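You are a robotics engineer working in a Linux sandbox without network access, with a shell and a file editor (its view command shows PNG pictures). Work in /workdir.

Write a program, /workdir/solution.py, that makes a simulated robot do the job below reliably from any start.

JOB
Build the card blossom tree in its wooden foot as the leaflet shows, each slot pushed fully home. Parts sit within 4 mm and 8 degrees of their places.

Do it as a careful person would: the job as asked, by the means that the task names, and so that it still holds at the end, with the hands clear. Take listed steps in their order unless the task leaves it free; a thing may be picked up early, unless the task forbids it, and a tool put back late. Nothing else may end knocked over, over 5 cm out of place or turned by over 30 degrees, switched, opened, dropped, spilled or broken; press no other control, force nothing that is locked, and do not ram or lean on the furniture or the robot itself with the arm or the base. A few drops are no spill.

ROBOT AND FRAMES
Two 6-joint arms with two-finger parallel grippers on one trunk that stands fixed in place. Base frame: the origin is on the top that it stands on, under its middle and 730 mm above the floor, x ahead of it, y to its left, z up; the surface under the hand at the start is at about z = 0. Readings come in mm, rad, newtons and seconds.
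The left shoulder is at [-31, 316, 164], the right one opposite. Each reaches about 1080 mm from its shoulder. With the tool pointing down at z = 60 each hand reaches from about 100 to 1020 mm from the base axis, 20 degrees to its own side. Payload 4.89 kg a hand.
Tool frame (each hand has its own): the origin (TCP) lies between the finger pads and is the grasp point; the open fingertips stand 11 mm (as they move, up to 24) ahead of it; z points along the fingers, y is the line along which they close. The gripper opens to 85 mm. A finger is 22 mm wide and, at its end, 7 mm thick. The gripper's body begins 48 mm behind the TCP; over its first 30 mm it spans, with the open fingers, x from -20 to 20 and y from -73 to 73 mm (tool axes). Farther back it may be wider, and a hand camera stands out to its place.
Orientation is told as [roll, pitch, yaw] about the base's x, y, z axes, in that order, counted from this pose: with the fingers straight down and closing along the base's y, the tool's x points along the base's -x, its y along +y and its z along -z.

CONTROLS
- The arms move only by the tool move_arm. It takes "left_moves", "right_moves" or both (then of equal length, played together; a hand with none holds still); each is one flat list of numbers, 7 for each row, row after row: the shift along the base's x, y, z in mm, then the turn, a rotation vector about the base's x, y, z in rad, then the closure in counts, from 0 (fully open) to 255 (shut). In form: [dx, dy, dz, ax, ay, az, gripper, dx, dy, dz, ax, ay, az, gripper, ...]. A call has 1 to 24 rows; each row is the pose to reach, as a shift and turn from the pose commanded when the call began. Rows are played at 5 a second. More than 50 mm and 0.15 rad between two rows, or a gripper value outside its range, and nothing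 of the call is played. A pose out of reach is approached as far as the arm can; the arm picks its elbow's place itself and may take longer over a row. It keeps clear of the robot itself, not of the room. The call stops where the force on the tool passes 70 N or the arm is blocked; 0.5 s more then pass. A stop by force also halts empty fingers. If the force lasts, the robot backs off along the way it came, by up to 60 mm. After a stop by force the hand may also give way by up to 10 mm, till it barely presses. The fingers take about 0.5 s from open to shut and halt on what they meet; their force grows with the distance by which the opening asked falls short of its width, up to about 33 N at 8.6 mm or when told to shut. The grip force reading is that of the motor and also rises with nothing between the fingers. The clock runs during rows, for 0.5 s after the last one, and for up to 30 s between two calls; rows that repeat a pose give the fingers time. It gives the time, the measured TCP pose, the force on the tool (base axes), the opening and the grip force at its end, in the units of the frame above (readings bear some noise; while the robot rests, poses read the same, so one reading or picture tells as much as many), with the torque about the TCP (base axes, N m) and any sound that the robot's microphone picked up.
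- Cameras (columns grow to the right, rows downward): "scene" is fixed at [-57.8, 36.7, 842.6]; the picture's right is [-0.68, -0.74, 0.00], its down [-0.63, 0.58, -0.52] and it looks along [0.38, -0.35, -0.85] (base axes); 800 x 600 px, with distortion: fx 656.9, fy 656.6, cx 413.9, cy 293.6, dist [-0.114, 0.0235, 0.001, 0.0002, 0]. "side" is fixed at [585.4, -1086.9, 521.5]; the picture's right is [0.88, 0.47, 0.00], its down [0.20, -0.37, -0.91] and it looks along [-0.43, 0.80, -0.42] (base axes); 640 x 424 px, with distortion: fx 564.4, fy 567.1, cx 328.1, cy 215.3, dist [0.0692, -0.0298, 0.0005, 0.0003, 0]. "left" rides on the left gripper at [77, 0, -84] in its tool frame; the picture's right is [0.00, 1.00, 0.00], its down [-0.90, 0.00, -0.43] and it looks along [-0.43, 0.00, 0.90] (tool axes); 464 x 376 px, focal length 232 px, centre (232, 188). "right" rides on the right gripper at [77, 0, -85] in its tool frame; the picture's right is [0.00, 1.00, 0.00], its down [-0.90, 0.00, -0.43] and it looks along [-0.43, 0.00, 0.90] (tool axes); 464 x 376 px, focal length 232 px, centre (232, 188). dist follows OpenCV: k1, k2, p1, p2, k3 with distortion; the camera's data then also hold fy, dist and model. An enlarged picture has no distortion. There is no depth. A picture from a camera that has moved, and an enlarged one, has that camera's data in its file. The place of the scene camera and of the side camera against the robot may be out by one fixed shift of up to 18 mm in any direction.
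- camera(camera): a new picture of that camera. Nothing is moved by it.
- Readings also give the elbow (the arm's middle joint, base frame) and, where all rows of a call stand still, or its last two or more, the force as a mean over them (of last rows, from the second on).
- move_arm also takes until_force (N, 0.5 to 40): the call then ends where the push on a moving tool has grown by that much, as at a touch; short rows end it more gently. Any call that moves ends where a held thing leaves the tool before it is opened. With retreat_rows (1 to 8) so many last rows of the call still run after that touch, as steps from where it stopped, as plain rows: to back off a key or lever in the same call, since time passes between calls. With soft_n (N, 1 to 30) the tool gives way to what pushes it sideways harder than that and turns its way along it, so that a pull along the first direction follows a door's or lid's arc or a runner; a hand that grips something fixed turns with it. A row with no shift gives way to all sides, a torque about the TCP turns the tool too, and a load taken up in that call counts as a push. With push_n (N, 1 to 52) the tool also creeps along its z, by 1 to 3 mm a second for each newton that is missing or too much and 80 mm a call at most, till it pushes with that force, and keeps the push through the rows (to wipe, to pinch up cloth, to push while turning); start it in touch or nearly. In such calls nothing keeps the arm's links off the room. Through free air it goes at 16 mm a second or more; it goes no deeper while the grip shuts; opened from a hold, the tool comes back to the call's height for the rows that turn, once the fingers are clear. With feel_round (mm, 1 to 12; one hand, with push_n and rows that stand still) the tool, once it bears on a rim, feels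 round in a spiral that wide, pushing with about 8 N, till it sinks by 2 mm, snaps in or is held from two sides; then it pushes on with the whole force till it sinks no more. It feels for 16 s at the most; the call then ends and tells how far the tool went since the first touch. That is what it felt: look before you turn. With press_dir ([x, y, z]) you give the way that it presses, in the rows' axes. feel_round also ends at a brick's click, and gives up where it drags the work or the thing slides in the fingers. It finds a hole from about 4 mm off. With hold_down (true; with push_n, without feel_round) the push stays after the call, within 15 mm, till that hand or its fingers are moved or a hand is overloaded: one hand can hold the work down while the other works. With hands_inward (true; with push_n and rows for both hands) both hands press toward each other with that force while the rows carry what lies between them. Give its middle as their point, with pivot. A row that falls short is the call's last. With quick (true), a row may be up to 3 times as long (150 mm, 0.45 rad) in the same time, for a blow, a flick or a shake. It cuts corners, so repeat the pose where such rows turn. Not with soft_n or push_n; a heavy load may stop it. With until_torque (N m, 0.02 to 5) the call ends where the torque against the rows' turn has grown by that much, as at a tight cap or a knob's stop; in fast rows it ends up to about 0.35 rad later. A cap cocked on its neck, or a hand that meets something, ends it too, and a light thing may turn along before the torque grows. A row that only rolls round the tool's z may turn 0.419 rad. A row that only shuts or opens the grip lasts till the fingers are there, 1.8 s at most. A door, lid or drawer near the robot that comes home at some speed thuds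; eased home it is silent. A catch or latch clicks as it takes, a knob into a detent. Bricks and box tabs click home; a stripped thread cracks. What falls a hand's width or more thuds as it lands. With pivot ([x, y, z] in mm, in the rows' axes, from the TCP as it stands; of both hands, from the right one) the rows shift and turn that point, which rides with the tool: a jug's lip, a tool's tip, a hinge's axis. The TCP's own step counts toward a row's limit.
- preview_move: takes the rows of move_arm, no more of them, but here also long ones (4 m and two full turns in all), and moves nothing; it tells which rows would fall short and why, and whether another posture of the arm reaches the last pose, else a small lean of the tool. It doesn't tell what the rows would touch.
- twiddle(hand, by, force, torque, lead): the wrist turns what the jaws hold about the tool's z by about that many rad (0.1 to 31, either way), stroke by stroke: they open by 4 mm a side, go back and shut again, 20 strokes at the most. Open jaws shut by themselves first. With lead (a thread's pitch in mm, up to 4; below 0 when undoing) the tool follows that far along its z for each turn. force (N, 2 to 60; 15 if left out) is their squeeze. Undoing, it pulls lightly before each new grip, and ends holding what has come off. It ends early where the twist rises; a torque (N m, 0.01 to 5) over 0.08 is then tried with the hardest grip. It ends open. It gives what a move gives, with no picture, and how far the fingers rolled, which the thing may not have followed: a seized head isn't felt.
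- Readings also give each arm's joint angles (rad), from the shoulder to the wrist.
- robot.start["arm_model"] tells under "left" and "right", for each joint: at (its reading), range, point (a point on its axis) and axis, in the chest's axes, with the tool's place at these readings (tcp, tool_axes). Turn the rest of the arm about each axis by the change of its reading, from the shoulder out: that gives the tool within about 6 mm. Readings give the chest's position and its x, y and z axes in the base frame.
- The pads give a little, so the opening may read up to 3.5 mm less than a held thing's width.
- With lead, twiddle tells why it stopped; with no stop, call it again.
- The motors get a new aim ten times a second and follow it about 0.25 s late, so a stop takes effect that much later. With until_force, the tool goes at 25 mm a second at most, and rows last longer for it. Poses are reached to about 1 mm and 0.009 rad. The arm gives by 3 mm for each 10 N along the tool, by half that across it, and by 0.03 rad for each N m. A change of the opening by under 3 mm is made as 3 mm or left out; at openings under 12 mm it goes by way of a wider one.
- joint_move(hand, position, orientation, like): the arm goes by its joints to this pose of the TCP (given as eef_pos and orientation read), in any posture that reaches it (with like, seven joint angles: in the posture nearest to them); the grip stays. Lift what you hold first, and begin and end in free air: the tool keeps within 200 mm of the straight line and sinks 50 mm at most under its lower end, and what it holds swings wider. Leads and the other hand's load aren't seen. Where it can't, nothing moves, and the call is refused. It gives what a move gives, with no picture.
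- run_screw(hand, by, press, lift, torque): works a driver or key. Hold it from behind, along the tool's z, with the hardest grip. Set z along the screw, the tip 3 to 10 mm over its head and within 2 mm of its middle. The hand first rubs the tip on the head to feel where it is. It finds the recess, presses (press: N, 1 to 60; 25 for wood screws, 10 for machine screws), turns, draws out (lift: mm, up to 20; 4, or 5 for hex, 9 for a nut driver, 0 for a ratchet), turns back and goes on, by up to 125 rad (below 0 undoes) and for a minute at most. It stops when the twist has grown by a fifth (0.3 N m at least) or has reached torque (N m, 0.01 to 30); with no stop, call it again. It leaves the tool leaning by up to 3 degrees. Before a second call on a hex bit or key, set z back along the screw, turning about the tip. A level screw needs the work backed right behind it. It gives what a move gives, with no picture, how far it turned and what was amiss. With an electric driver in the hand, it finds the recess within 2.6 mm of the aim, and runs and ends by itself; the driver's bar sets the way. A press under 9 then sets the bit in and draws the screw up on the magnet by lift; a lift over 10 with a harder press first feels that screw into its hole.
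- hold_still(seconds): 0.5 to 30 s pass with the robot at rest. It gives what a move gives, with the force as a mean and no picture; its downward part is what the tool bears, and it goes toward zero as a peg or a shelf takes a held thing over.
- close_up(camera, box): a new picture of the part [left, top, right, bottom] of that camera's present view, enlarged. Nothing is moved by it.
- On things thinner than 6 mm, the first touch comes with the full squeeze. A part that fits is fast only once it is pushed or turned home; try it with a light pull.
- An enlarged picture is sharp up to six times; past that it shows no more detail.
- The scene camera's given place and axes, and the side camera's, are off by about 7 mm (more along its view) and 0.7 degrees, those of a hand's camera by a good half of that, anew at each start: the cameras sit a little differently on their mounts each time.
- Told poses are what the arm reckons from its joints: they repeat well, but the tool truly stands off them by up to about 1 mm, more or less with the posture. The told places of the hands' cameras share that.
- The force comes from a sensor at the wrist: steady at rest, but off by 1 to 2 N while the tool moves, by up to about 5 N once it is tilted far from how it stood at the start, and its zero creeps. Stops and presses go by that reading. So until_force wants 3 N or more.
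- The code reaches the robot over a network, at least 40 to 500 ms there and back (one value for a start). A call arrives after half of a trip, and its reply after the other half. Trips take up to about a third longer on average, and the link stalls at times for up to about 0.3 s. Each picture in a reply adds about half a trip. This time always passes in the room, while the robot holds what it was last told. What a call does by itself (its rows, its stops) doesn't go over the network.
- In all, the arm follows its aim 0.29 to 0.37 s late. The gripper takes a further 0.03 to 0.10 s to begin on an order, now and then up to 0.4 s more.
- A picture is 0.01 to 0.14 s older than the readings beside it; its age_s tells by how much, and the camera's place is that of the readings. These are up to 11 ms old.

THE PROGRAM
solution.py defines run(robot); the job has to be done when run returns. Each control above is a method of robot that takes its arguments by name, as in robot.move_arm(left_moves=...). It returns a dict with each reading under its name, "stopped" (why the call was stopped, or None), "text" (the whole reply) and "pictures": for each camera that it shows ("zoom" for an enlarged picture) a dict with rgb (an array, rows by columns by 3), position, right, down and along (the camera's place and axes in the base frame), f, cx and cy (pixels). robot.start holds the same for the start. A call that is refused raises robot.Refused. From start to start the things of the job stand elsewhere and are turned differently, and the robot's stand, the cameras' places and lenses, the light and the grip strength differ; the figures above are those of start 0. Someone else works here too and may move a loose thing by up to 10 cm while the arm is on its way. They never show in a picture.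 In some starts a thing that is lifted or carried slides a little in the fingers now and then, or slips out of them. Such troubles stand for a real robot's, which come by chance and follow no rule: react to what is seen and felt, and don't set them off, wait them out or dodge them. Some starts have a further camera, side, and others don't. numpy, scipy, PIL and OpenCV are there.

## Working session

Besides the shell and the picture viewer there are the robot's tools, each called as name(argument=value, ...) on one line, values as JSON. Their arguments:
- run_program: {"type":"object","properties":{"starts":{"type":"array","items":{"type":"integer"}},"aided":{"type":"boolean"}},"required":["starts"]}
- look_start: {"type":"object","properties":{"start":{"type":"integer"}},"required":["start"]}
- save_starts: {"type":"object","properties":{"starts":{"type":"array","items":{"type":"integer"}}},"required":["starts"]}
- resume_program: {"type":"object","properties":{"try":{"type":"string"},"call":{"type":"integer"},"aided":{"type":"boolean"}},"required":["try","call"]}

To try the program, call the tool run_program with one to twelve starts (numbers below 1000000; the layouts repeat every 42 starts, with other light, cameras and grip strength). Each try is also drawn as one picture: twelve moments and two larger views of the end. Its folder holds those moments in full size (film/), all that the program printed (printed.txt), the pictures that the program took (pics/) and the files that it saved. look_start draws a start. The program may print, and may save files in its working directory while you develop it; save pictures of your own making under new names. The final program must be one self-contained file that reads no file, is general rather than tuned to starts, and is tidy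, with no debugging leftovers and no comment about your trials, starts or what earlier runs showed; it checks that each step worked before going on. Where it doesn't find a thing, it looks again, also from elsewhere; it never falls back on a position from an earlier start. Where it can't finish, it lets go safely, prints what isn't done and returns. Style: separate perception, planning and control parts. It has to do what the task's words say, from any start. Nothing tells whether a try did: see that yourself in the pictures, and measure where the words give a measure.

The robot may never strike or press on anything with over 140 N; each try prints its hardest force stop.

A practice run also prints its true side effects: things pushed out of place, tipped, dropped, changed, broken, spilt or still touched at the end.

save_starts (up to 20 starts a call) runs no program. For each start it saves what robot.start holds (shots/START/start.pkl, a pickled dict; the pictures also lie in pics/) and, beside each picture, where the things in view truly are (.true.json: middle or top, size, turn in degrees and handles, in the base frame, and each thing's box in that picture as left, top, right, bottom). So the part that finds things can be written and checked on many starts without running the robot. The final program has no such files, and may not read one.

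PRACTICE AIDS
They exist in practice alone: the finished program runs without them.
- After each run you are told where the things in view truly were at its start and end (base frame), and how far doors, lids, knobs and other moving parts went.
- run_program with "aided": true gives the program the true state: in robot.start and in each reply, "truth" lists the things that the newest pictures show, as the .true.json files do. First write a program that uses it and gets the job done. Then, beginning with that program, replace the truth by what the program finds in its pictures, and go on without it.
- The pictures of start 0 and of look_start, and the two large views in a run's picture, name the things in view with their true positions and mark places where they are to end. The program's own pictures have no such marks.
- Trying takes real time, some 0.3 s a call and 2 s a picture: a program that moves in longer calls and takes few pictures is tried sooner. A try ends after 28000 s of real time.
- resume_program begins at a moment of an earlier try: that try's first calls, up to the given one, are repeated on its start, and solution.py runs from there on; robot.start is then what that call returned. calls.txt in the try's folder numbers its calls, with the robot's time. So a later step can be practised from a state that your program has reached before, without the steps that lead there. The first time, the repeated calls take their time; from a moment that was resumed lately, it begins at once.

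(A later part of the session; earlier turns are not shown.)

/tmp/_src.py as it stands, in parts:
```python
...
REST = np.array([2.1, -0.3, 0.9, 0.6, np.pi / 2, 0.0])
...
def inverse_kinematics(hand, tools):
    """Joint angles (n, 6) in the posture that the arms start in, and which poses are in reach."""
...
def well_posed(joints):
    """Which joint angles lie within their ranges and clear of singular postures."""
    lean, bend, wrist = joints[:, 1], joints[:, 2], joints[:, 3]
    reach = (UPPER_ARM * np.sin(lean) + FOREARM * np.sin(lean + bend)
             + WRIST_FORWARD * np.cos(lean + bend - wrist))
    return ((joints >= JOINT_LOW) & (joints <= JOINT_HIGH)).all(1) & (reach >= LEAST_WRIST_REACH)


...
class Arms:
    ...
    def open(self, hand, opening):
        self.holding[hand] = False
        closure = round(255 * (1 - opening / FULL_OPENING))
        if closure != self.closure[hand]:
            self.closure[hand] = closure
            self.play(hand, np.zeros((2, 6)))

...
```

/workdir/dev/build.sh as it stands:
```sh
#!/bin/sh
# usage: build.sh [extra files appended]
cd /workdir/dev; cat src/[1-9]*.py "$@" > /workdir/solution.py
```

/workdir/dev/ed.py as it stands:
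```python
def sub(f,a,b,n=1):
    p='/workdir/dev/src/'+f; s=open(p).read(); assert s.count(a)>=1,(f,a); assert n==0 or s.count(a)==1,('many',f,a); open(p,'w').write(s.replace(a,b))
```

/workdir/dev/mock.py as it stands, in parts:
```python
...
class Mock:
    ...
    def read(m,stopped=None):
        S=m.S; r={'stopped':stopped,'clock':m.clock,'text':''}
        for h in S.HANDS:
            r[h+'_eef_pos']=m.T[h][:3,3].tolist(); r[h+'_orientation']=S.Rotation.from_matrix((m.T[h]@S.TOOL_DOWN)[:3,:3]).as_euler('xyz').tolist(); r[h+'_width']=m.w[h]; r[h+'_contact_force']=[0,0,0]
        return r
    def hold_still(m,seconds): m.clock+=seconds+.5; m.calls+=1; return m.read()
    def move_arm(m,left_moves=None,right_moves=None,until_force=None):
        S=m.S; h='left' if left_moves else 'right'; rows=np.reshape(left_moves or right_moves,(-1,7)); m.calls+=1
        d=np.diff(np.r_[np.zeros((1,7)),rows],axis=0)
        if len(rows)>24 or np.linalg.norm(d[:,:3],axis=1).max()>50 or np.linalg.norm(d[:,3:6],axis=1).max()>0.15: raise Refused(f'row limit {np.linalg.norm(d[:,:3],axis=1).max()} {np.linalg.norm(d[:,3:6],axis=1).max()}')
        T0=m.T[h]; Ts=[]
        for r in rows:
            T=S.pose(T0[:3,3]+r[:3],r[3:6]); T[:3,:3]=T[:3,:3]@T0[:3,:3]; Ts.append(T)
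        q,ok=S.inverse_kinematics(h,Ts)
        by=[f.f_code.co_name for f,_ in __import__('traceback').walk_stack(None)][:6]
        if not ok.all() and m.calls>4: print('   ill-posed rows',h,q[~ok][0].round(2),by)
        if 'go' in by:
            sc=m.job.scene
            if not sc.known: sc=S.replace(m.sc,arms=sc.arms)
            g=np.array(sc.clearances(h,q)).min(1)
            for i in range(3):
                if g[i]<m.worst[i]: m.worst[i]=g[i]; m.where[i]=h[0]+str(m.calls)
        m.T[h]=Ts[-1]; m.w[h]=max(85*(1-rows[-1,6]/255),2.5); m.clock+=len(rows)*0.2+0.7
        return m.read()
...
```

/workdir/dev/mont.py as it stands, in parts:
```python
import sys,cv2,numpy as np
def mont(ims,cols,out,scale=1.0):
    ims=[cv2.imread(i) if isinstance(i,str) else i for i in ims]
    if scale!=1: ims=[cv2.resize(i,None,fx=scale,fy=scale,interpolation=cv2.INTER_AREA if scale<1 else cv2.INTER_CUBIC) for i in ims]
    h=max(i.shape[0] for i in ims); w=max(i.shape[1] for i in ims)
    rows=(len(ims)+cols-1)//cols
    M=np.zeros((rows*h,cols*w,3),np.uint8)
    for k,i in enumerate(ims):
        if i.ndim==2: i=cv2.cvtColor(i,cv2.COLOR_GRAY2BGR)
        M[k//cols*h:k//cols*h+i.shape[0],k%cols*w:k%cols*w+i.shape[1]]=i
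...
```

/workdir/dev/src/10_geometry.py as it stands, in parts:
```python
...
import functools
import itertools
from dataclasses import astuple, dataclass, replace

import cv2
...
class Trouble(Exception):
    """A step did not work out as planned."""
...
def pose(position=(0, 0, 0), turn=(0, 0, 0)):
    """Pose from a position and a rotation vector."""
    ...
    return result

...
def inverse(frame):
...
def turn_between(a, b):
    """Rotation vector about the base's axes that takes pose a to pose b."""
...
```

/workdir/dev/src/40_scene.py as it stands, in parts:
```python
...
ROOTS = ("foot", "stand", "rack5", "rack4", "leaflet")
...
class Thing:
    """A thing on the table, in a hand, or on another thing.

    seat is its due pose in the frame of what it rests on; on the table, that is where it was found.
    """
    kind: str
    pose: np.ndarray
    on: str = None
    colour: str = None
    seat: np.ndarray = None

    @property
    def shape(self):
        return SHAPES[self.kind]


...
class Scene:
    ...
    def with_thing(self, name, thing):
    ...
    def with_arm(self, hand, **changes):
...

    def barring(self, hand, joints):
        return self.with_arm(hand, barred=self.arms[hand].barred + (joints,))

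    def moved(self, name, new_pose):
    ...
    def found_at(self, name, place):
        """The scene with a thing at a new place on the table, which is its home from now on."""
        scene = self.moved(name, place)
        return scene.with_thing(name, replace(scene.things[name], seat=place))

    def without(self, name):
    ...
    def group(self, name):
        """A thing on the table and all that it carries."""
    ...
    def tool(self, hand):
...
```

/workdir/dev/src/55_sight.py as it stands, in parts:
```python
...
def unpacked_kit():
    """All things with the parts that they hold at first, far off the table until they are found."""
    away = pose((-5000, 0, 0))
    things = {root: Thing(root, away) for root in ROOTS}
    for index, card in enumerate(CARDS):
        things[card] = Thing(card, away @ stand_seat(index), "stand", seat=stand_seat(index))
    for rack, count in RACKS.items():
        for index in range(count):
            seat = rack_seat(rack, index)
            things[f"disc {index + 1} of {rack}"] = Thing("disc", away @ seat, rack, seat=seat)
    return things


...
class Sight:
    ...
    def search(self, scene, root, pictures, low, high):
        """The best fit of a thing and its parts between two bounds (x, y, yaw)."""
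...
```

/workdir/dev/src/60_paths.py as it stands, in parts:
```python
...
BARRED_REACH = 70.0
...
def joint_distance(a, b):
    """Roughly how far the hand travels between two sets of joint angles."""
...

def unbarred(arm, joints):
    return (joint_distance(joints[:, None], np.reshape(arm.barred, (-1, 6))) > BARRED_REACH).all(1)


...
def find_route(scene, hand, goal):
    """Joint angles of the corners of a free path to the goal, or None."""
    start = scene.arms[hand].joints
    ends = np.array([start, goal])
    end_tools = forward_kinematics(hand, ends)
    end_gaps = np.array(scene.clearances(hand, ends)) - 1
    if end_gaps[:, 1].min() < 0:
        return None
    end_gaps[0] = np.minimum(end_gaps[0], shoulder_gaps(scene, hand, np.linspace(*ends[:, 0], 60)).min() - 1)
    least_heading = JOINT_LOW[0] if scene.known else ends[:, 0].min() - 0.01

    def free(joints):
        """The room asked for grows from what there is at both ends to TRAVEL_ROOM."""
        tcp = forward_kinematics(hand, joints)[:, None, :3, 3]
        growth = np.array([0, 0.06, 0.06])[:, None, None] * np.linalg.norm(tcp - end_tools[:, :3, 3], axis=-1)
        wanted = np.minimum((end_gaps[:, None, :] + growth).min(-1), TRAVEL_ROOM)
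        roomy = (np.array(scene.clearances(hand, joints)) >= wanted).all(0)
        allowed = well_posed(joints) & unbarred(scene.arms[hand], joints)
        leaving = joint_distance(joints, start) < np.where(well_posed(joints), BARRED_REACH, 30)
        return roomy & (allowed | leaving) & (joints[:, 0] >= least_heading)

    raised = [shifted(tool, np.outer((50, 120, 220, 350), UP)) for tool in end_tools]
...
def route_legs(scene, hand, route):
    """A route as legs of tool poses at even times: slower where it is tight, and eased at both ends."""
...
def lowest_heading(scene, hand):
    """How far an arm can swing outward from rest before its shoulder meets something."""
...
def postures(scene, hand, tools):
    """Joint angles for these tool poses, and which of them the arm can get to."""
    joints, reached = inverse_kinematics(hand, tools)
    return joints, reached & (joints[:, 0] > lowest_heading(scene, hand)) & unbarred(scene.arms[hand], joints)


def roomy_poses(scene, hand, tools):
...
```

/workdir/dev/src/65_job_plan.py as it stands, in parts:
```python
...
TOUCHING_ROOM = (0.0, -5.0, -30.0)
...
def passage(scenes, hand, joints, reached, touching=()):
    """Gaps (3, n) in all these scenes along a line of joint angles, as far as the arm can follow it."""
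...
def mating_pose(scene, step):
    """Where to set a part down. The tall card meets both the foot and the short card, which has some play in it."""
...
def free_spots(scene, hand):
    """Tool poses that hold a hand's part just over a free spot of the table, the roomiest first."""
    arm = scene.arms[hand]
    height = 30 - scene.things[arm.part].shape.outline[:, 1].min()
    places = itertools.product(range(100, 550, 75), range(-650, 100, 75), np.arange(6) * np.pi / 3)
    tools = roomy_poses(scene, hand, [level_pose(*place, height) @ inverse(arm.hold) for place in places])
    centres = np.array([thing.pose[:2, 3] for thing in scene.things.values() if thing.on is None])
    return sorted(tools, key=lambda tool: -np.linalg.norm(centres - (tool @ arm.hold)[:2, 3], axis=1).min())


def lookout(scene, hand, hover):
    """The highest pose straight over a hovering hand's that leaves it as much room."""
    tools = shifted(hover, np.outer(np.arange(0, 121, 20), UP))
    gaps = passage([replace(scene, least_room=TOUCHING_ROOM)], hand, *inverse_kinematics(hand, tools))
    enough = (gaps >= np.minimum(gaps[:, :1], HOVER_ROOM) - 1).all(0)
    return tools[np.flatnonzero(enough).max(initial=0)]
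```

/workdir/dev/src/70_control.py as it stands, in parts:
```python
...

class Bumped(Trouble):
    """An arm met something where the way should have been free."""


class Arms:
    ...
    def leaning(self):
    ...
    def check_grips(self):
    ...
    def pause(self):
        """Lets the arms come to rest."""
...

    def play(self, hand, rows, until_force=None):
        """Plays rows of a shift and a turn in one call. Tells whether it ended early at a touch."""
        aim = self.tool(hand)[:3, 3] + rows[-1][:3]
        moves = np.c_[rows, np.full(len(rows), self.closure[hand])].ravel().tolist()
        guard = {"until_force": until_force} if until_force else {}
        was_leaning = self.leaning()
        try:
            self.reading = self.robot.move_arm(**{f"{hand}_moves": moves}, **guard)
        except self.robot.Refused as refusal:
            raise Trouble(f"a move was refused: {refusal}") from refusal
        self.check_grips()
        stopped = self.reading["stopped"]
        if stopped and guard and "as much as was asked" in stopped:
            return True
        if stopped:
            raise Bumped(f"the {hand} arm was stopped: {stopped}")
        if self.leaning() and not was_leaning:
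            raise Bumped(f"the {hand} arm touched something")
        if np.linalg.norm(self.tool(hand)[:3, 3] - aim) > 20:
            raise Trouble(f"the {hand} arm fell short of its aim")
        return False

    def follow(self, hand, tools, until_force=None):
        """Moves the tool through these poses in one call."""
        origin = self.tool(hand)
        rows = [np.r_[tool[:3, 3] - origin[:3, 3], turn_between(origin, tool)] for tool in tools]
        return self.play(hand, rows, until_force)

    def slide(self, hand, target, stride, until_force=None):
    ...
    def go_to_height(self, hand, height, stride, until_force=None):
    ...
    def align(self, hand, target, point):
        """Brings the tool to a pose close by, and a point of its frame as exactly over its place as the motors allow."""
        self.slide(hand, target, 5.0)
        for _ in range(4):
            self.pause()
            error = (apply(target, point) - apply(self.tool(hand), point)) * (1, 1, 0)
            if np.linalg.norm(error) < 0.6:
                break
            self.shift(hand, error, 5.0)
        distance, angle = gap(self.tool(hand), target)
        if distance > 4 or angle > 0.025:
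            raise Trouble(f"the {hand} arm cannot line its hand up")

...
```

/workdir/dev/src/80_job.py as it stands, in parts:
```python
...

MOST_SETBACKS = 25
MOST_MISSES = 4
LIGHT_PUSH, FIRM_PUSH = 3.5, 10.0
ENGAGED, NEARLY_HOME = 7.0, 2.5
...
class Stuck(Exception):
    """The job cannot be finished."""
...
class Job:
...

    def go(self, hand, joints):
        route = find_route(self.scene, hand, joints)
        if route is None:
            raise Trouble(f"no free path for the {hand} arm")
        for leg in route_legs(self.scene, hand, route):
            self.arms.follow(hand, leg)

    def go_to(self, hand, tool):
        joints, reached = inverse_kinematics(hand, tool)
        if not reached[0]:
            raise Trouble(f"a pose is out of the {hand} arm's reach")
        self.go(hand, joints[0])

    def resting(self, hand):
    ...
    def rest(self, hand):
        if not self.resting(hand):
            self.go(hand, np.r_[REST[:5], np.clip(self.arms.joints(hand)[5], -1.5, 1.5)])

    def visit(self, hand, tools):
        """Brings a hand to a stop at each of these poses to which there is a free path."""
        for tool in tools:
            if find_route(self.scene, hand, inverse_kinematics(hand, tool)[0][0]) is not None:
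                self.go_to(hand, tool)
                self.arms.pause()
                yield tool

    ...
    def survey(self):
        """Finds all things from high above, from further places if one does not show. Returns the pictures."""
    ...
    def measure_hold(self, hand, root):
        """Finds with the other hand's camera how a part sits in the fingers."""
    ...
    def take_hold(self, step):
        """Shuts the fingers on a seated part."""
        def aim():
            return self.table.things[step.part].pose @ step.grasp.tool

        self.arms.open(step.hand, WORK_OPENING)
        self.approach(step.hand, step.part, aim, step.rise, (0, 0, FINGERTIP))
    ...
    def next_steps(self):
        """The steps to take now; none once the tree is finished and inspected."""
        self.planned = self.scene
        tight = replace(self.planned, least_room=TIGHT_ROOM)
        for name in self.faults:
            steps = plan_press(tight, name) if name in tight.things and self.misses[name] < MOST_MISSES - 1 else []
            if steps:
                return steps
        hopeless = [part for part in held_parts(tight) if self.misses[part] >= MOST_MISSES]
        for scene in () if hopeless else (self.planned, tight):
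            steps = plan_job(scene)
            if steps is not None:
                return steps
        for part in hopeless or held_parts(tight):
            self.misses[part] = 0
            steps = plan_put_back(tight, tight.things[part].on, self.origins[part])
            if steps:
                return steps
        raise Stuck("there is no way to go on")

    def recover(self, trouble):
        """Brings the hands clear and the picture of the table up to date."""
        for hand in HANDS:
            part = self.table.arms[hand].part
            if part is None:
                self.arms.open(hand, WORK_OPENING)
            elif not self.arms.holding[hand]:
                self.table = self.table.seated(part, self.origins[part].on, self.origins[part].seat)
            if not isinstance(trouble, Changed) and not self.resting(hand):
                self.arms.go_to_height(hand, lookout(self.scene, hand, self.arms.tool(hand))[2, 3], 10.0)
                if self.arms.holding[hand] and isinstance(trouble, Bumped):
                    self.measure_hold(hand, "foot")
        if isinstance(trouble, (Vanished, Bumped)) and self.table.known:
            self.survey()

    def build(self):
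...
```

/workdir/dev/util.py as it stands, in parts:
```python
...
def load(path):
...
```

```bash
cd /workdir && ls runs/028_start119 runs/029_start119; head -c 1500 runs/028_start119/printed.txt; echo; grep -v base64 dev/x_prev.py | cut -c1-200 | head -30; cat dev/t_head.py | cut -c1-220 | head -30
```

```text
runs/028_start119:
calls.txt
film
film.png
prev.pkl
printed.txt
solution.py

runs/029_start119:
calls.txt
film
film.png
printed.txt
solution.py
Traceback (most recent call last):
  File "solution.py", line 2165, in run
    job.go('right',np.r_[heading,-0.6,0.5,-0.1,np.pi/2,0.0])
    ~~~~~~^^^^^^^^^^^^^^^^^^^^^^^^^^^^^^^^^^^^^^^^^^^^^^^^^^
  File "solution.py", line 1855, in go
    raise Trouble(f"no free path for the {hand} arm")
<run_path>.Trouble: no free path for the right arm


import pickle,time
def run(robot):
    job=Job(robot); arms=job.arms; t0=time.time()
    for hand in HANDS:
        arms.slide(hand, shifted(arms.tool(hand), 150 * UP), stride=30); arms.open(hand, WORK_OPENING)
    rng=np.random.default_rng(1); out=[]
    for h,N in (('left',900),('right',500)):
        o=OTHER[h]; job.rest(o)
        hub=np.array([0.5,-0.1,1.2,1.1,np.pi/2,0.0]); job.go(h,hub)
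        origin=arms.tool(h); ol=job.scene.arm_spheres(o); hs=hand_spheres(17.)
        others=np.concatenate([MAST_SPHERES,fixed_spheres(o),ol])
        n=0
        while n<N:
            p=np.array([rng.uniform(-50,520),rng.uniform(-800,350),rng.uniform(25,400)]); az=rng.uniform(-np.pi,np.pi)
            tool=pose(p,np.array([np.cos(az),np.sin(az),0])*rng.uniform(0,1.05))@level_pose(0,0,rng.uniform(-np.pi,np.pi))@TOOL_DOWN
            q,ok=inverse_kinematics(h,tool)
            if not ok[0]: continue
            L=link_spheres(h,q); G=placed_spheres(tool[None],hs)
            trunk=np.concatenate([fixed_spheres(h)[None],L],1)
            g=[sphere_gaps(L[:,:20],others).min(),sphere_gaps(L[:,20:],others).min(),sphere_gaps(G,others).min(),sphere_gaps(L[:,37:],trunk[:,:22]).min(),sphere_gaps(G,trunk[:,:41]).min()]
            k=int(np.argmin(g))
            if not -25<g[k]<(35 if k==0 else 15): continue
            if k==0 and rng.random()<0.5: continue
            q=q[0]; mid=np.r_[0.6*q[0]+0.4*hub[0] if q[0]>0.5 else q[0],hub[1:5],q[5]]
            Q=np.concatenate([np.linspace(hub,mid,7)[1:],mid+np.outer(1-np.linspace(1,0,19)[1:]**1.7,q-mid)])
            T=forward_kinematics(h,Q)
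            rows=[np.r_[t[:3,3]-origin[:3,3],turn_between(origin,t),200] for t in T]
            try: txt=robot.preview_move(**{h+'_moves':np.ravel(rows).tolist()})['text']
            except robot.Refused as e: txt='REFUSED '+str(e)
from common import *
S=load_src('[1-4]*.py'); from S import *
H=np.radians(np.arange(-166,167,2))
def free(sc):
    q=np.tile([0,0.0,1.0,1.0,1.57,0],(len(H),1)); q[:,0]=H
    return sc.thing_gaps(link_spheres('right',q)[:,:16]).min(1)>6
def iv(m):
    d=np.diff(np.r_[0,m.astype(int),0]); return [(int(np.degrees(H[a]).round()),int(np.degrees(H[b-1]).round())) for a,b in zip(np.where(d==1)[0],np.where(d==-1)[0])]
for s in LAYOUTS:
    sc,d=true_scene(S,s); c=d['pictures']['scene']
    print(s,'hR %d hL %d'%(np.degrees(sc.arms['right'].joints[0]),np.degrees(sc.arms['left'].joints[0])),iv(free(sc)),c['position'].round(),c['along'].round(2),round(c['f']),'side' in d['pictures'])
```

```bash
cd /workdir && python3 - <<'E'
import pickle,collections,re
d=pickle.load(open('runs/028_start119/prev.pkl','rb'))
print(type(d),len(d))
def texts(x):
    if isinstance(x,str): yield x
    elif isinstance(x,(list,tuple)):
        for y in x: yield from texts(y)
    elif isinstance(x,dict):
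        for y in x.values(): yield from texts(y)
T=[t for t in texts(d) if len(t)>12]
c=collections.Counter(re.sub(r'[\d\.\-]+(, )?','',t.split('\nclock')[0])[:300] for t in T)
for k,v in c.most_common(8): print(v,repr(k))
print([t for t in T if 'short' in t][0][:600])
E
python3 - <<'E'
import pickle,collections,re,glob
for f in glob.glob('/workdir/runs/020*/*.pkl'):
    d=pickle.load(open(f,'rb'))
    def texts(x):
        if isinstance(x,str): yield x
        elif isinstance(x,(list,tuple)):
            for y in x: yield from texts(y)
        elif isinstance(x,dict):
            for y in x.values(): yield from texts(y)
    T=[t for t in texts(d) if len(t)>12]
    c=collections.Counter(re.sub(r'[\d\.\-]+(, )?','',t.split('\nclock')[0])[:330] for t in T)
    for k,v in c.most_common(14): print(v,repr(k))
E
```

```text
<class 'list'> 250
156 "left hand would fall short: row  (row : the arm would meet the robot's body; short by  mm and  rad; no clear posture reaches the last pose from here; it does with the tool turned by [] rad about the base axes)"
54 "left hand would fall short: row  (row : the arm would meet the robot's body; short by  mm and  rad; no clear posture reaches the last pose from here)"
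30 "left hand would fall short: row  (row : the arm would meet the robot's body; short by  mm and  rad; another posture of the arm reaches the last pose)"
10 'every row is in reach'
left hand would fall short: row 24 (row 24: the arm would meet the robot's body; short by 4.0 mm and 0.017 rad; no clear posture reaches the last pose from here; it does with the tool turned by [-0.14, 0.122, -0.192] rad about the base axes)
612 'every row is in reach'
170 "left hand would fall short: row  (row : the arm would meet the robot's body; short by  mm and  rad; no clear posture reaches the last pose from here; it does with the tool turned by [] rad about the base axes)"
129 "right hand would fall short: row  (row : the arm would meet the robot's body; short by  mm and  rad; no clear posture reaches the last pose from here; it does with the tool turned by [] rad about the base axes)"
99 'left hand would fall short: row  (row : the arm would meet the other arm; short by  mm and  rad; no clear posture reaches the last pose from here)'
55 'left hand would fall short: row  (row : the arm would meet the other arm; short by  mm and  rad; no clear posture reaches the last pose from here; it does with the tool turned by [] rad about the base axes)'
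51 'left hand would fall short: row  (row : joint  at its end ( is at the shoulder); short by  mm and  rad; another posture of the arm reaches the last pose)'
46 "left hand would fall short: row  (row : the arm would meet the robot's body; short by  mm and  rad; no clear posture reaches the last pose from here)"
44 "left hand would fall short: row  (row : the arm would meet the robot's body; short by  mm and  rad; another posture of the arm reaches the last pose)"
43 "right hand would fall short: row  (row : the arm would meet the robot's body; short by  mm and  rad; no clear posture reaches the last pose from here)"
29 'right hand would fall short: row  (row : joint  at its end ( is at the shoulder); short by  mm and  rad; another posture of the arm reaches the last pose)'
24 'right hand would fall short: row  (row : joint  at its end ( is at the shoulder); short by  mm and  rad; no clear posture reaches the last pose from here; it does with the tool turned by [] rad about the base axes)'
23 "right hand would fall short: row  (row : the arm would meet the robot's body; short by  mm and  rad; another posture of the arm reaches the last pose)"
22 'left hand would fall short: row  (row : joint  at its end ( is at the shoulder); short by  mm and  rad; no clear posture reaches the last pose from here; it does with the tool turned by [] rad about the base axes)'
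18 'left hand would fall short: row  (row : joint  at its end ( is at the shoulder); short by  mm and  rad; no clear posture reaches the last pose from here)'
```

```bash
cd /workdir && python3 - <<'E'
import pickle,re
d=pickle.load(open('runs/028_start119/prev.pkl','rb'))
def texts(x):
    if isinstance(x,str): yield x
    elif isinstance(x,(list,tuple)):
        for y in x: yield from texts(y)
    elif isinstance(x,dict):
        for y in x.values(): yield from texts(y)
T=[t for t in texts(d) if 'short' in t]
print(max(T,key=lambda t:len(t.split('(')[0]))[:200])
v=sorted((float(a),float(b)) for t in T for a,b in re.findall(r'short by ([\d.]+) mm and ([\d.]+) rad',t)); print(v[:6],sorted(v,key=lambda x:x[1])[:4])
E
cat dev/ed.py; cat dev/common.py | cut -c1-200; cat dev/v2.py | cut -c1-180
```

```text
left hand would fall short: row 11, 12, 13, 14, 15, 16, 17, 18, 19, 20, 21, 22, 23, 24 (row 11: the arm would meet the robot's body; short by 20.0 mm and 0.087 rad; another posture of the arm reaches 
[(3.0, 0.0), (3.0, 0.0), (3.0, 0.0), (3.0, 0.0), (3.0, 0.0), (3.0, 0.017)] [(3.0, 0.0), (3.0, 0.0), (3.0, 0.0), (3.0, 0.0)]
def sub(f,a,b,n=1):
    p='/workdir/dev/src/'+f; s=open(p).read(); assert s.count(a)>=1,(f,a); assert n==0 or s.count(a)==1,('many',f,a); open(p,'w').write(s.replace(a,b))
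import sys,pickle,glob,json,os,time
def load_src(pat='[1-9]*.py'):
    g={}
    src=''.join(open(f).read() for f in sorted(glob.glob('/workdir/dev/src/'+pat)))
    open('/tmp/_src.py','w').write(src)
    import importlib.util
    spec=importlib.util.spec_from_file_location('S','/tmp/_src.py'); m=importlib.util.module_from_spec(spec); sys.modules['S']=m; spec.loader.exec_module(m); return m
def truth(s):
    th={}
    for f in glob.glob(f'/workdir/shots/{s}/pics/*.true.json'):
        for t in json.load(open(f))['things']:
            th[(t['name'],tuple(t['centre']))]=t
    return list(th.values())
LAYOUTS=[s for s in range(42) if s!=36]
def true_scene(S,s):
    np=S.np
    th=truth(s); d=pickle.load(open(f'/workdir/shots/{s}/start.pkl','rb'))
    g=lambda n:[t for t in th if t['name']==n]
    P=lambda t,dy=0:S.level_pose(t['centre'][0],t['centre'][1],np.radians(t['yaw']+dy))
    T={}
    T['foot']=S.Thing('foot',P(g('tree foot')[0]))
    a,b=g('short trunk card')[0],g('tall trunk card')[0]
    c=(np.array(a['centre'])+b['centre'])/2; st=S.level_pose(c[0],c[1],np.radians(a['yaw']))
    T['stand']=S.Thing('stand',st); T['short']=S.Thing('short',st@S.stand_seat(0),'stand'); T['tall']=S.Thing('tall',st@S.stand_seat(1),'stand')
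    ds=g('blossom disc'); ds.sort(key=lambda t:0)
    groups=[]
    for t in ds:
        for gr in groups:
            if any(np.linalg.norm(np.array(t['centre'])-u['centre'])<45 for u in gr): gr.append(t);break
        else: groups.append([t])
    while len(groups)>2:
        for i,j in S.itertools.combinations(range(len(groups)),2):
            if any(np.linalg.norm(np.array(t['centre'])-u['centre'])<45 for u in groups[i] for t in groups[j]): groups[i]+=groups.pop(j);break
    for gr in groups:
        r='rack%d'%len(gr); c=np.mean([t['centre'] for t in gr],0); rp=S.level_pose(c[0],c[1],np.radians(gr[0]['yaw']))
        T[r]=S.Thing(r,rp)
        for i in range(len(gr)): T[f'{r}.{i}']=S.Thing('disc',rp@S.rack_seat(r,i),r,{5:['pink','white','white','pink','yellow'],4:['white','pink','pink','white']}[len(gr)][i])
    L=[t for t in g('leaflet') if t['centre'][1]<200] or [{'centre':[560,-300],'yaw':-90}]
    T['leaflet']=S.Thing('leaflet',P(L[0],90))
    for n in S.ROOTS: T[n]=S.replace(T[n],seat=T[n].pose)
    for i,c in enumerate(S.CARDS): T[c]=S.replace(T[c],seat=S.stand_seat(i))
    for r in S.RACKS:
        for i in range(S.RACKS[r]): T[f'{r}.{i}']=S.replace(T[f'{r}.{i}'],seat=S.rack_seat(r,i))
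    return S.Scene(T,{h:S.ArmState(np.delete(d['arm_model'][h]['at'],2)) for h in S.HANDS}),d
def log_scene(S,e):
    return S.Scene({n:S.Thing(*t) for n,t in e['things'].items()},{h:S.ArmState(*a) for h,a in e['arms'].items()})
import sys; sys.path.insert(0,'/workdir/dev')
from common import *
from util import load
from mont import mont
import numpy as np,cv2
np.set_printoptions(precision=2,suppress=True,linewidth=200)
S=load_src('[1-7]*.py')
def scene_of(e,known=True): return S.Scene({n:S.Thing(*t) for n,t in e['things'].items()},{h:S.ArmState(*a) for h,a in e['arms'].items()},known)
def log(run):
    L=pickle.load(open(f'/workdir/runs/{run}/log.pkl','rb')); F=sorted((p for p in glob.glob(f'/workdir/runs/{run}/pics/*.png') if '/000_' not in p),key=lambda p:int(os.path.basena
    if len(F)!=len(L): print('pictures',len(F),'log',len(L))
    for e,p in zip(L,F): e['path']=p
    return L
def moves(run): return pickle.load(open(f'/workdir/runs/{run}/moves.pkl','rb'))
def pic(run,e):
    p=e['path']; c=load(p); P=S.Picture(c,e['hand'],scene_of(e)); P.rgb=c['rgb']; P.path=p; return P
def overlay(pic,camera,things,names=None,scale=2,spread=0.8):
    im=cv2.resize(pic.rgb[:,:,::-1],None,fx=scale,fy=scale,interpolation=cv2.INTER_CUBIC)
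    for n in names or things:
        t=things[n]; m=pic.visible_edges(camera,things,n)
        if not m.any(): continue
        P=S.apply(t.pose,t.shape.edges.points[m]); T=t.shape.edges.tangents[m]@t.pose[:3,:3].T
        px,runs,d=pic.project(camera,P,T); nr=S.unit(runs[:,::-1]*(1,-1)); off,su=pic.edge_offsets(px,nr,np.full(len(px),spread))
        for p,s in zip(px,su):
            cv2.circle(im,tuple(np.round(((p+0.5)*scale-0.5)*16).astype(int).tolist()),int(8*scale),(0,255,0) if s>0.5 else (0,0,255),-1,cv2.LINE_AA,4)
    return im
def show_moves(run,a,b):
    for m in moves(run):
        if a<=m['n']<=b:
            h='left' if 'left_moves' in m['kw'] else 'right' if 'right_moves' in m['kw'] else None; r=m['r']
            if h: print(m['n'],h[0],'<'.join(x for x in m['by'] if x not in('play','follow'))[:38],m['kw'][h+'_moves'][0][:3],m['kw'][h+'_moves'][1],r[h+'_eef_pos'],r[h+'_contact_f
```

```bash
cd /workdir/dev && python3 - <<'E'
from ed import sub
sub('10_geometry.py','import itertools\n','import itertools\nimport re\n')
# scene
sub('40_scene.py','''    def barring(self, hand, joints):
        return self.with_arm(hand, barred=self.arms[hand].barred + (joints,))
''','''    def barring(self, hand, *joints):
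        return self.with_arm(hand, barred=self.arms[hand].barred + joints)
''')
sub('40_scene.py','''        """The scene with a thing at a new place on the table, which is its home from now on."""
        scene = self.moved(name, place)
        return scene.with_thing(name, replace(scene.things[name], seat=place))
''','''        """The scene with a thing found at a new place on the table; its home goes along."""
        thing = self.things[name]
        return self.with_thing(name, replace(thing, seat=place @ inverse(thing.pose) @ thing.seat)).moved(name, place)
''')
sub('40_scene.py','on the table, that is where it was found.','on the table, that is its home.')
sub('55_sight.py','things = {root: Thing(root, away) for root in ROOTS}','things = {root: Thing(root, away, seat=away) for root in ROOTS}')
# paths
sub('60_paths.py','''def unbarred(arm, joints):
    return (joint_distance(joints[:, None], np.reshape(arm.barred, (-1, 6))) > BARRED_REACH).all(1)
''','''def bar_gaps(arm, joints):
    """How far each row of joints lies from the nearest barred posture, up to BARRED_REACH."""
    return joint_distance(joints[:, None], np.reshape(arm.barred, (-1, 6))).min(1, initial=BARRED_REACH)
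''')
sub('60_paths.py','''    start = scene.arms[hand].joints
    ends = np.array([start, goal])
''','''    arm = scene.arms[hand]
    ends = np.array([arm.joints, goal])
''')
sub('60_paths.py','''        allowed = well_posed(joints) & unbarred(scene.arms[hand], joints)
        leaving = joint_distance(joints, start) < np.where(well_posed(joints), BARRED_REACH, 30)
        return roomy & (allowed | leaving) & (joints[:, 0] >= least_heading)
''','''        from_ends = joint_distance(joints[:, None], ends)
        roomy &= bar_gaps(arm, joints) + 1 >= (bar_gaps(arm, ends) + 0.3 * from_ends).min(1, initial=BARRED_REACH)
        return roomy & (well_posed(joints) | (from_ends[:, 0] < 30)) & (joints[:, 0] >= least_heading)
''')
sub('60_paths.py','''    return joints, reached & (joints[:, 0] > lowest_heading(scene, hand)) & unbarred(scene.arms[hand], joints)
''','''    reached &= bar_gaps(scene.arms[hand], joints) >= BARRED_REACH
    return joints, reached & (joints[:, 0] > lowest_heading(scene, hand))
''')
sub('65_job_plan.py','''    gaps = passage([replace(scene, least_room=TOUCHING_ROOM)], hand, *inverse_kinematics(hand, tools))
''','''    joints, reached = inverse_kinematics(hand, tools)
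    bars = bar_gaps(scene.arms[hand], joints)
    gaps = passage([replace(scene, least_room=TOUCHING_ROOM)], hand, joints, reached & (bars >= bars[0]))
''')
# control
sub('70_control.py','''class Bumped(Trouble):
    """An arm met something where the way should have been free."""
''','''class Blocked(Trouble):
    """An arm cannot do its work in the posture that it is in."""


class Bumped(Blocked):
    """An arm met something where the way should have been free."""
''')
sub('70_control.py','''    def play(self, hand, rows, until_force=None):
        """Plays rows of a shift and a turn in one call. Tells whether it ended early at a touch."""
        aim = self.tool(hand)[:3, 3] + rows[-1][:3]
        moves = np.c_[rows, np.full(len(rows), self.closure[hand])].ravel().tolist()
        guard = {"until_force": until_force} if until_force else {}
        was_leaning = self.leaning()
        try:
            self.reading = self.robot.move_arm(**{f"{hand}_moves": moves}, **guard)
        except self.robot.Refused as refusal:
            raise Trouble(f"a move was refused: {refusal}") from refusal
        self.check_grips()
''','''    def send(self, control, hand, rows, **options):
        moves = np.c_[rows, np.full(len(rows), self.closure[hand])].ravel().tolist()
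        try:
            return control(**{f"{hand}_moves": moves}, **options)
        except self.robot.Refused as refusal:
            raise Trouble(f"a move was refused: {refusal}") from refusal

    def rows_through(self, hand, tools):
        origin = self.tool(hand)
        return [np.r_[tool[:3, 3] - origin[:3, 3], turn_between(origin, tool)] for tool in tools]

    def out_of_reach(self, hand, tools):
        """Those of these poses that the robot says its arm would fall short of."""
        text = self.send(self.robot.preview_move, hand, self.rows_through(hand, tools))["text"]
        listed = re.search(r"fall short: row (\\d+(, \\d+)*)", text)
        return [tools[int(row) - 1] for row in listed.group(1).split(",")] if listed else []

    def play(self, hand, rows, until_force=None):
        """Plays rows of a shift and a turn in one call. Tells whether it ended early at a touch."""
        aim = self.tool(hand)[:3, 3] + rows[-1][:3]
        guard = {"until_force": until_force} if until_force else {}
        was_leaning = self.leaning()
        self.reading = self.send(self.robot.move_arm, hand, rows, **guard)
        self.check_grips()
''')
sub('70_control.py','raise Trouble(f"the {hand} arm fell short of its aim")','raise Blocked(f"the {hand} arm fell short of its aim")')
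sub('70_control.py','raise Trouble(f"the {hand} arm cannot line its hand up")','raise Blocked(f"the {hand} arm cannot line its hand up")')
sub('70_control.py','''        origin = self.tool(hand)
        rows = [np.r_[tool[:3, 3] - origin[:3, 3], turn_between(origin, tool)] for tool in tools]
        return self.play(hand, rows, until_force)
''','''        return self.play(hand, self.rows_through(hand, tools), until_force)
''')
# job
sub('80_job.py','''MOST_SETBACKS = 25
MOST_MISSES = 4
''','''MOST_SETBACKS = 36
MOST_DETOURS = 6
MOST_MISSES = 6
NUDGES = [(0, 0, 0), (0, 0, 0), (1.5, 0, 0), (-1.5, 0, 0), (0, 1.5, 0), (0, -1.5, 0)]
''')
sub('80_job.py','''    def go(self, hand, joints):
        route = find_route(self.scene, hand, joints)
        if route is None:
            raise Trouble(f"no free path for the {hand} arm")
        for leg in route_legs(self.scene, hand, route):
            self.arms.follow(hand, leg)

    def go_to(self, hand, tool):
        joints, reached = inverse_kinematics(hand, tool)
        if not reached[0]:
            raise Trouble(f"a pose is out of the {hand} arm's reach")
        self.go(hand, joints[0])
''','''    def travel(self, hand, joints):
        """Takes an arm along a free path, round postures that the robot rules out. Tells whether it got there."""
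        for _ in range(MOST_DETOURS):
            route = find_route(self.scene, hand, joints)
            if route is None:
                break
            for leg in route_legs(self.scene, hand, route):
                ruled_out = self.arms.out_of_reach(hand, leg)
                if ruled_out:
                    self.table = self.table.barring(hand, *inverse_kinematics(hand, ruled_out[:2])[0])
                    break
                self.arms.follow(hand, leg)
            else:
                return True
        return False

    def go_to(self, hand, tool):
        joints, reached = inverse_kinematics(hand, tool)
        if not (reached[0] and self.travel(hand, joints[0])):
            self.table = self.table.barring(hand, joints[0])
            raise Trouble(f"no free path for the {hand} arm")
''')
sub('80_job.py','''        if not self.resting(hand):
            self.go(hand, np.r_[REST[:5], np.clip(self.arms.joints(hand)[5], -1.5, 1.5)])
''','''        roll = np.clip(self.arms.joints(hand)[5], -1.5, 1.5)
        if not (self.resting(hand) or self.travel(hand, np.r_[REST[:5], roll])):
            raise Trouble(f"no free path back for the {hand} arm")
''')
sub('80_job.py','''            if find_route(self.scene, hand, inverse_kinematics(hand, tool)[0][0]) is not None:
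                self.go_to(hand, tool)
                self.arms.pause()
''','''            if self.travel(hand, inverse_kinematics(hand, tool)[0][0]):
                self.arms.pause()
''')
sub('80_job.py','''        def aim():
            return mating_pose(self.table, step) @ inverse(hold)
''','''        def aim():
            nudge = pose(NUDGES[self.misses[step.part] % len(NUDGES)])
            return mating_pose(self.table, step) @ nudge @ inverse(hold)
''')
sub('80_job.py','''            if steps:
                return steps
        raise Stuck("there is no way to go on")
''','''            if steps:
                return steps
        if any(arm.barred for arm in tight.arms.values()):
            self.table = self.table.with_arm("left", barred=()).with_arm("right", barred=())
            return self.next_steps()
        raise Stuck("there is no way to go on")

    def back_off(self, hand, trouble):
        """Lifts a hand clear. Later plans avoid a posture in which it was stopped or could not see."""
        if isinstance(trouble, (Blocked, Vanished)):
            self.table = self.table.barring(hand, self.arms.joints(hand))
        with contextlib.suppress(Blocked):
            self.arms.go_to_height(hand, lookout(self.scene, hand, self.arms.tool(hand))[2, 3], 10.0)
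        if self.arms.holding[hand] and isinstance(trouble, Bumped):
            self.misses[self.table.arms[hand].part] += 1
            self.measure_hold(hand, "foot")
''')
sub('80_job.py','''                self.arms.go_to_height(hand, lookout(self.scene, hand, self.arms.tool(hand))[2, 3], 10.0)
                if self.arms.holding[hand] and isinstance(trouble, Bumped):
                    self.measure_hold(hand, "foot")
        if isinstance(trouble, (Vanished, Bumped)) and self.table.known:
            self.survey()
''','''                self.back_off(hand, trouble)
        if isinstance(trouble, (Vanished, Bumped)) and self.table.known:
            with contextlib.suppress(Vanished):
                self.survey()
''')
E
python3 - <<'E'
p='/workdir/dev/mock.py'; s=open(p).read()
s=s.replace("    def hold_still(m,seconds)","    def preview_move(m,**k): m.calls+=1; m.clock+=.3; return {'text':'every row is in reach'}\n    def hold_still(m,seconds)").replace("if 'go' in by","if 'travel' in by")
open(p,'w').write(s)
E
cd /workdir/dev; export OMP_NUM_THREADS=1 OPENBLAS_NUM_THREADS=1
(python3 mock.py $(seq 0 2 34) 38 40 > /tmp/m0.txt 2>&1 &) ; python3 mock.py $(seq 1 2 41) > /tmp/m1.txt 2>&1; sleep 20; cat /tmp/m0.txt /tmp/m1.txt | cut -c1-200
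```

```text
0  calls 399 clock 673 real 14 [21. 21. 25.] l14 r6 i3 
2  calls 408 clock 689 real 21 [16. 15. 26.] l14 r6 i4 
4  calls 391 clock 661 real 20 [19.  7. 21.] l14 r6 i4 
6  calls 386 clock 648 real 17 [23. 22. 25.] l14 r6 i3 
8  calls 405 clock 676 real 33 [ 8. 21. 23.] l14 r6 i3 
10  calls 360 clock 596 real 12 [18. 16. 23.] l14 r6 i4 
12  calls 363 clock 609 real 13 [12. 20. 24.] l14 r6 i3 
14  calls 358 clock 610 real 10 [18. 21. 25.] l14 r6 i4 
16  calls 378 clock 638 real 13 [ -1. -17.  25.] l14 r6 i4 
18  calls 374 clock 626 real 16 [27. 11. 29.] l14 r6 i4 
20  calls 404 clock 694 real 31 [11. 16. 22.] l11 r6 i3 
22  calls 360 clock 609 real 36 [  6. -10.  22.] l14 r6 i4 
24  calls 400 clock 663 real 28 [17. 21. 25.] l14 r6 i4 
26  calls 385 clock 652 real 14 [11. 20. 27.] l14 r6 i3 
28  calls 352 clock 598 real 14 [14. 23. 23.] l14 r6 i4 
30  calls 368 clock 615 real 11 [57. 21. 26.] l14 r6 i4 
32  calls 384 clock 656 real 10 [11. 19. 23.] l14 r6 i4 
34  calls 362 clock 602 real 9 [25. 23. 30.] l14 r6 i4 
38  calls 378 clock 649 real 10 [26. 21. 27.] l14 r6 i4 
40  calls 410 clock 710 real 43 [ 9. 21.  8.] l14 r6 i3 
1  calls 381 clock 639 real 10 [22. 22. 20.] l14 r6 i3 
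3  calls 374 clock 631 real 11 [22. 21. 23.] l14 r6 i4 
5  calls 372 clock 607 real 22 [25. 22. 26.] l14 r6 i3 
7  calls 386 clock 654 real 12 [25. 21. 21.] l14 r6 i3 
9  calls 382 clock 656 real 11 [25. 22. 23.] l14 r6 i4 
11  calls 386 clock 653 real 11 [26. 21. 24.] l14 r6 i4 
13  calls 360 clock 599 real 9 [24. 23. 23.] l14 r6 i4 
15  calls 382 clock 641 real 8 [24. 19. 22.] l14 r6 i4 
17  calls 374 clock 634 real 10 [24. 22. 25.] l14 r6 i4 
19  calls 387 clock 667 real 17 [23. 20. 26.] l14 r6 i4 
21  calls 380 clock 637 real 16 [26. 18. 33.] l14 r6 i4 
23  calls 399 clock 673 real 34 [ 8. 21. 22.] l14 r6 i4 
25  calls 375 clock 634 real 9 [26. 22. 27.] l14 r6 i3 
27  calls 380 clock 636 real 12 [20.  4. 25.] l14 r6 i3 
29  calls 363 clock 609 real 14 [27. 22. 30.] l14 r6 i3 
31  calls 407 clock 684 real 69 [ 6. 21. 23.] l14 r6 i3 
33  calls 393 clock 657 real 15 [25. 20. 26.] l14 r6 i3 
35  calls 412 clock 683 real 102 [16. 21. 22.] l14 r6 i4 
37  calls 379 clock 627 real 14 [17. 21. 34.] l14 r6 i3 
39  calls 366 clock 618 real 14 [20. 22. 28.] l14 r6 i4 
41  calls 372 clock 615 real 11 [22. 21. 23.] l14 r6 i4 
```

```bash
cd /workdir && dev/build.sh x_log.py && python3 -c "import ast;ast.parse(open('solution.py').read())"
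```

```text
(no output)
```

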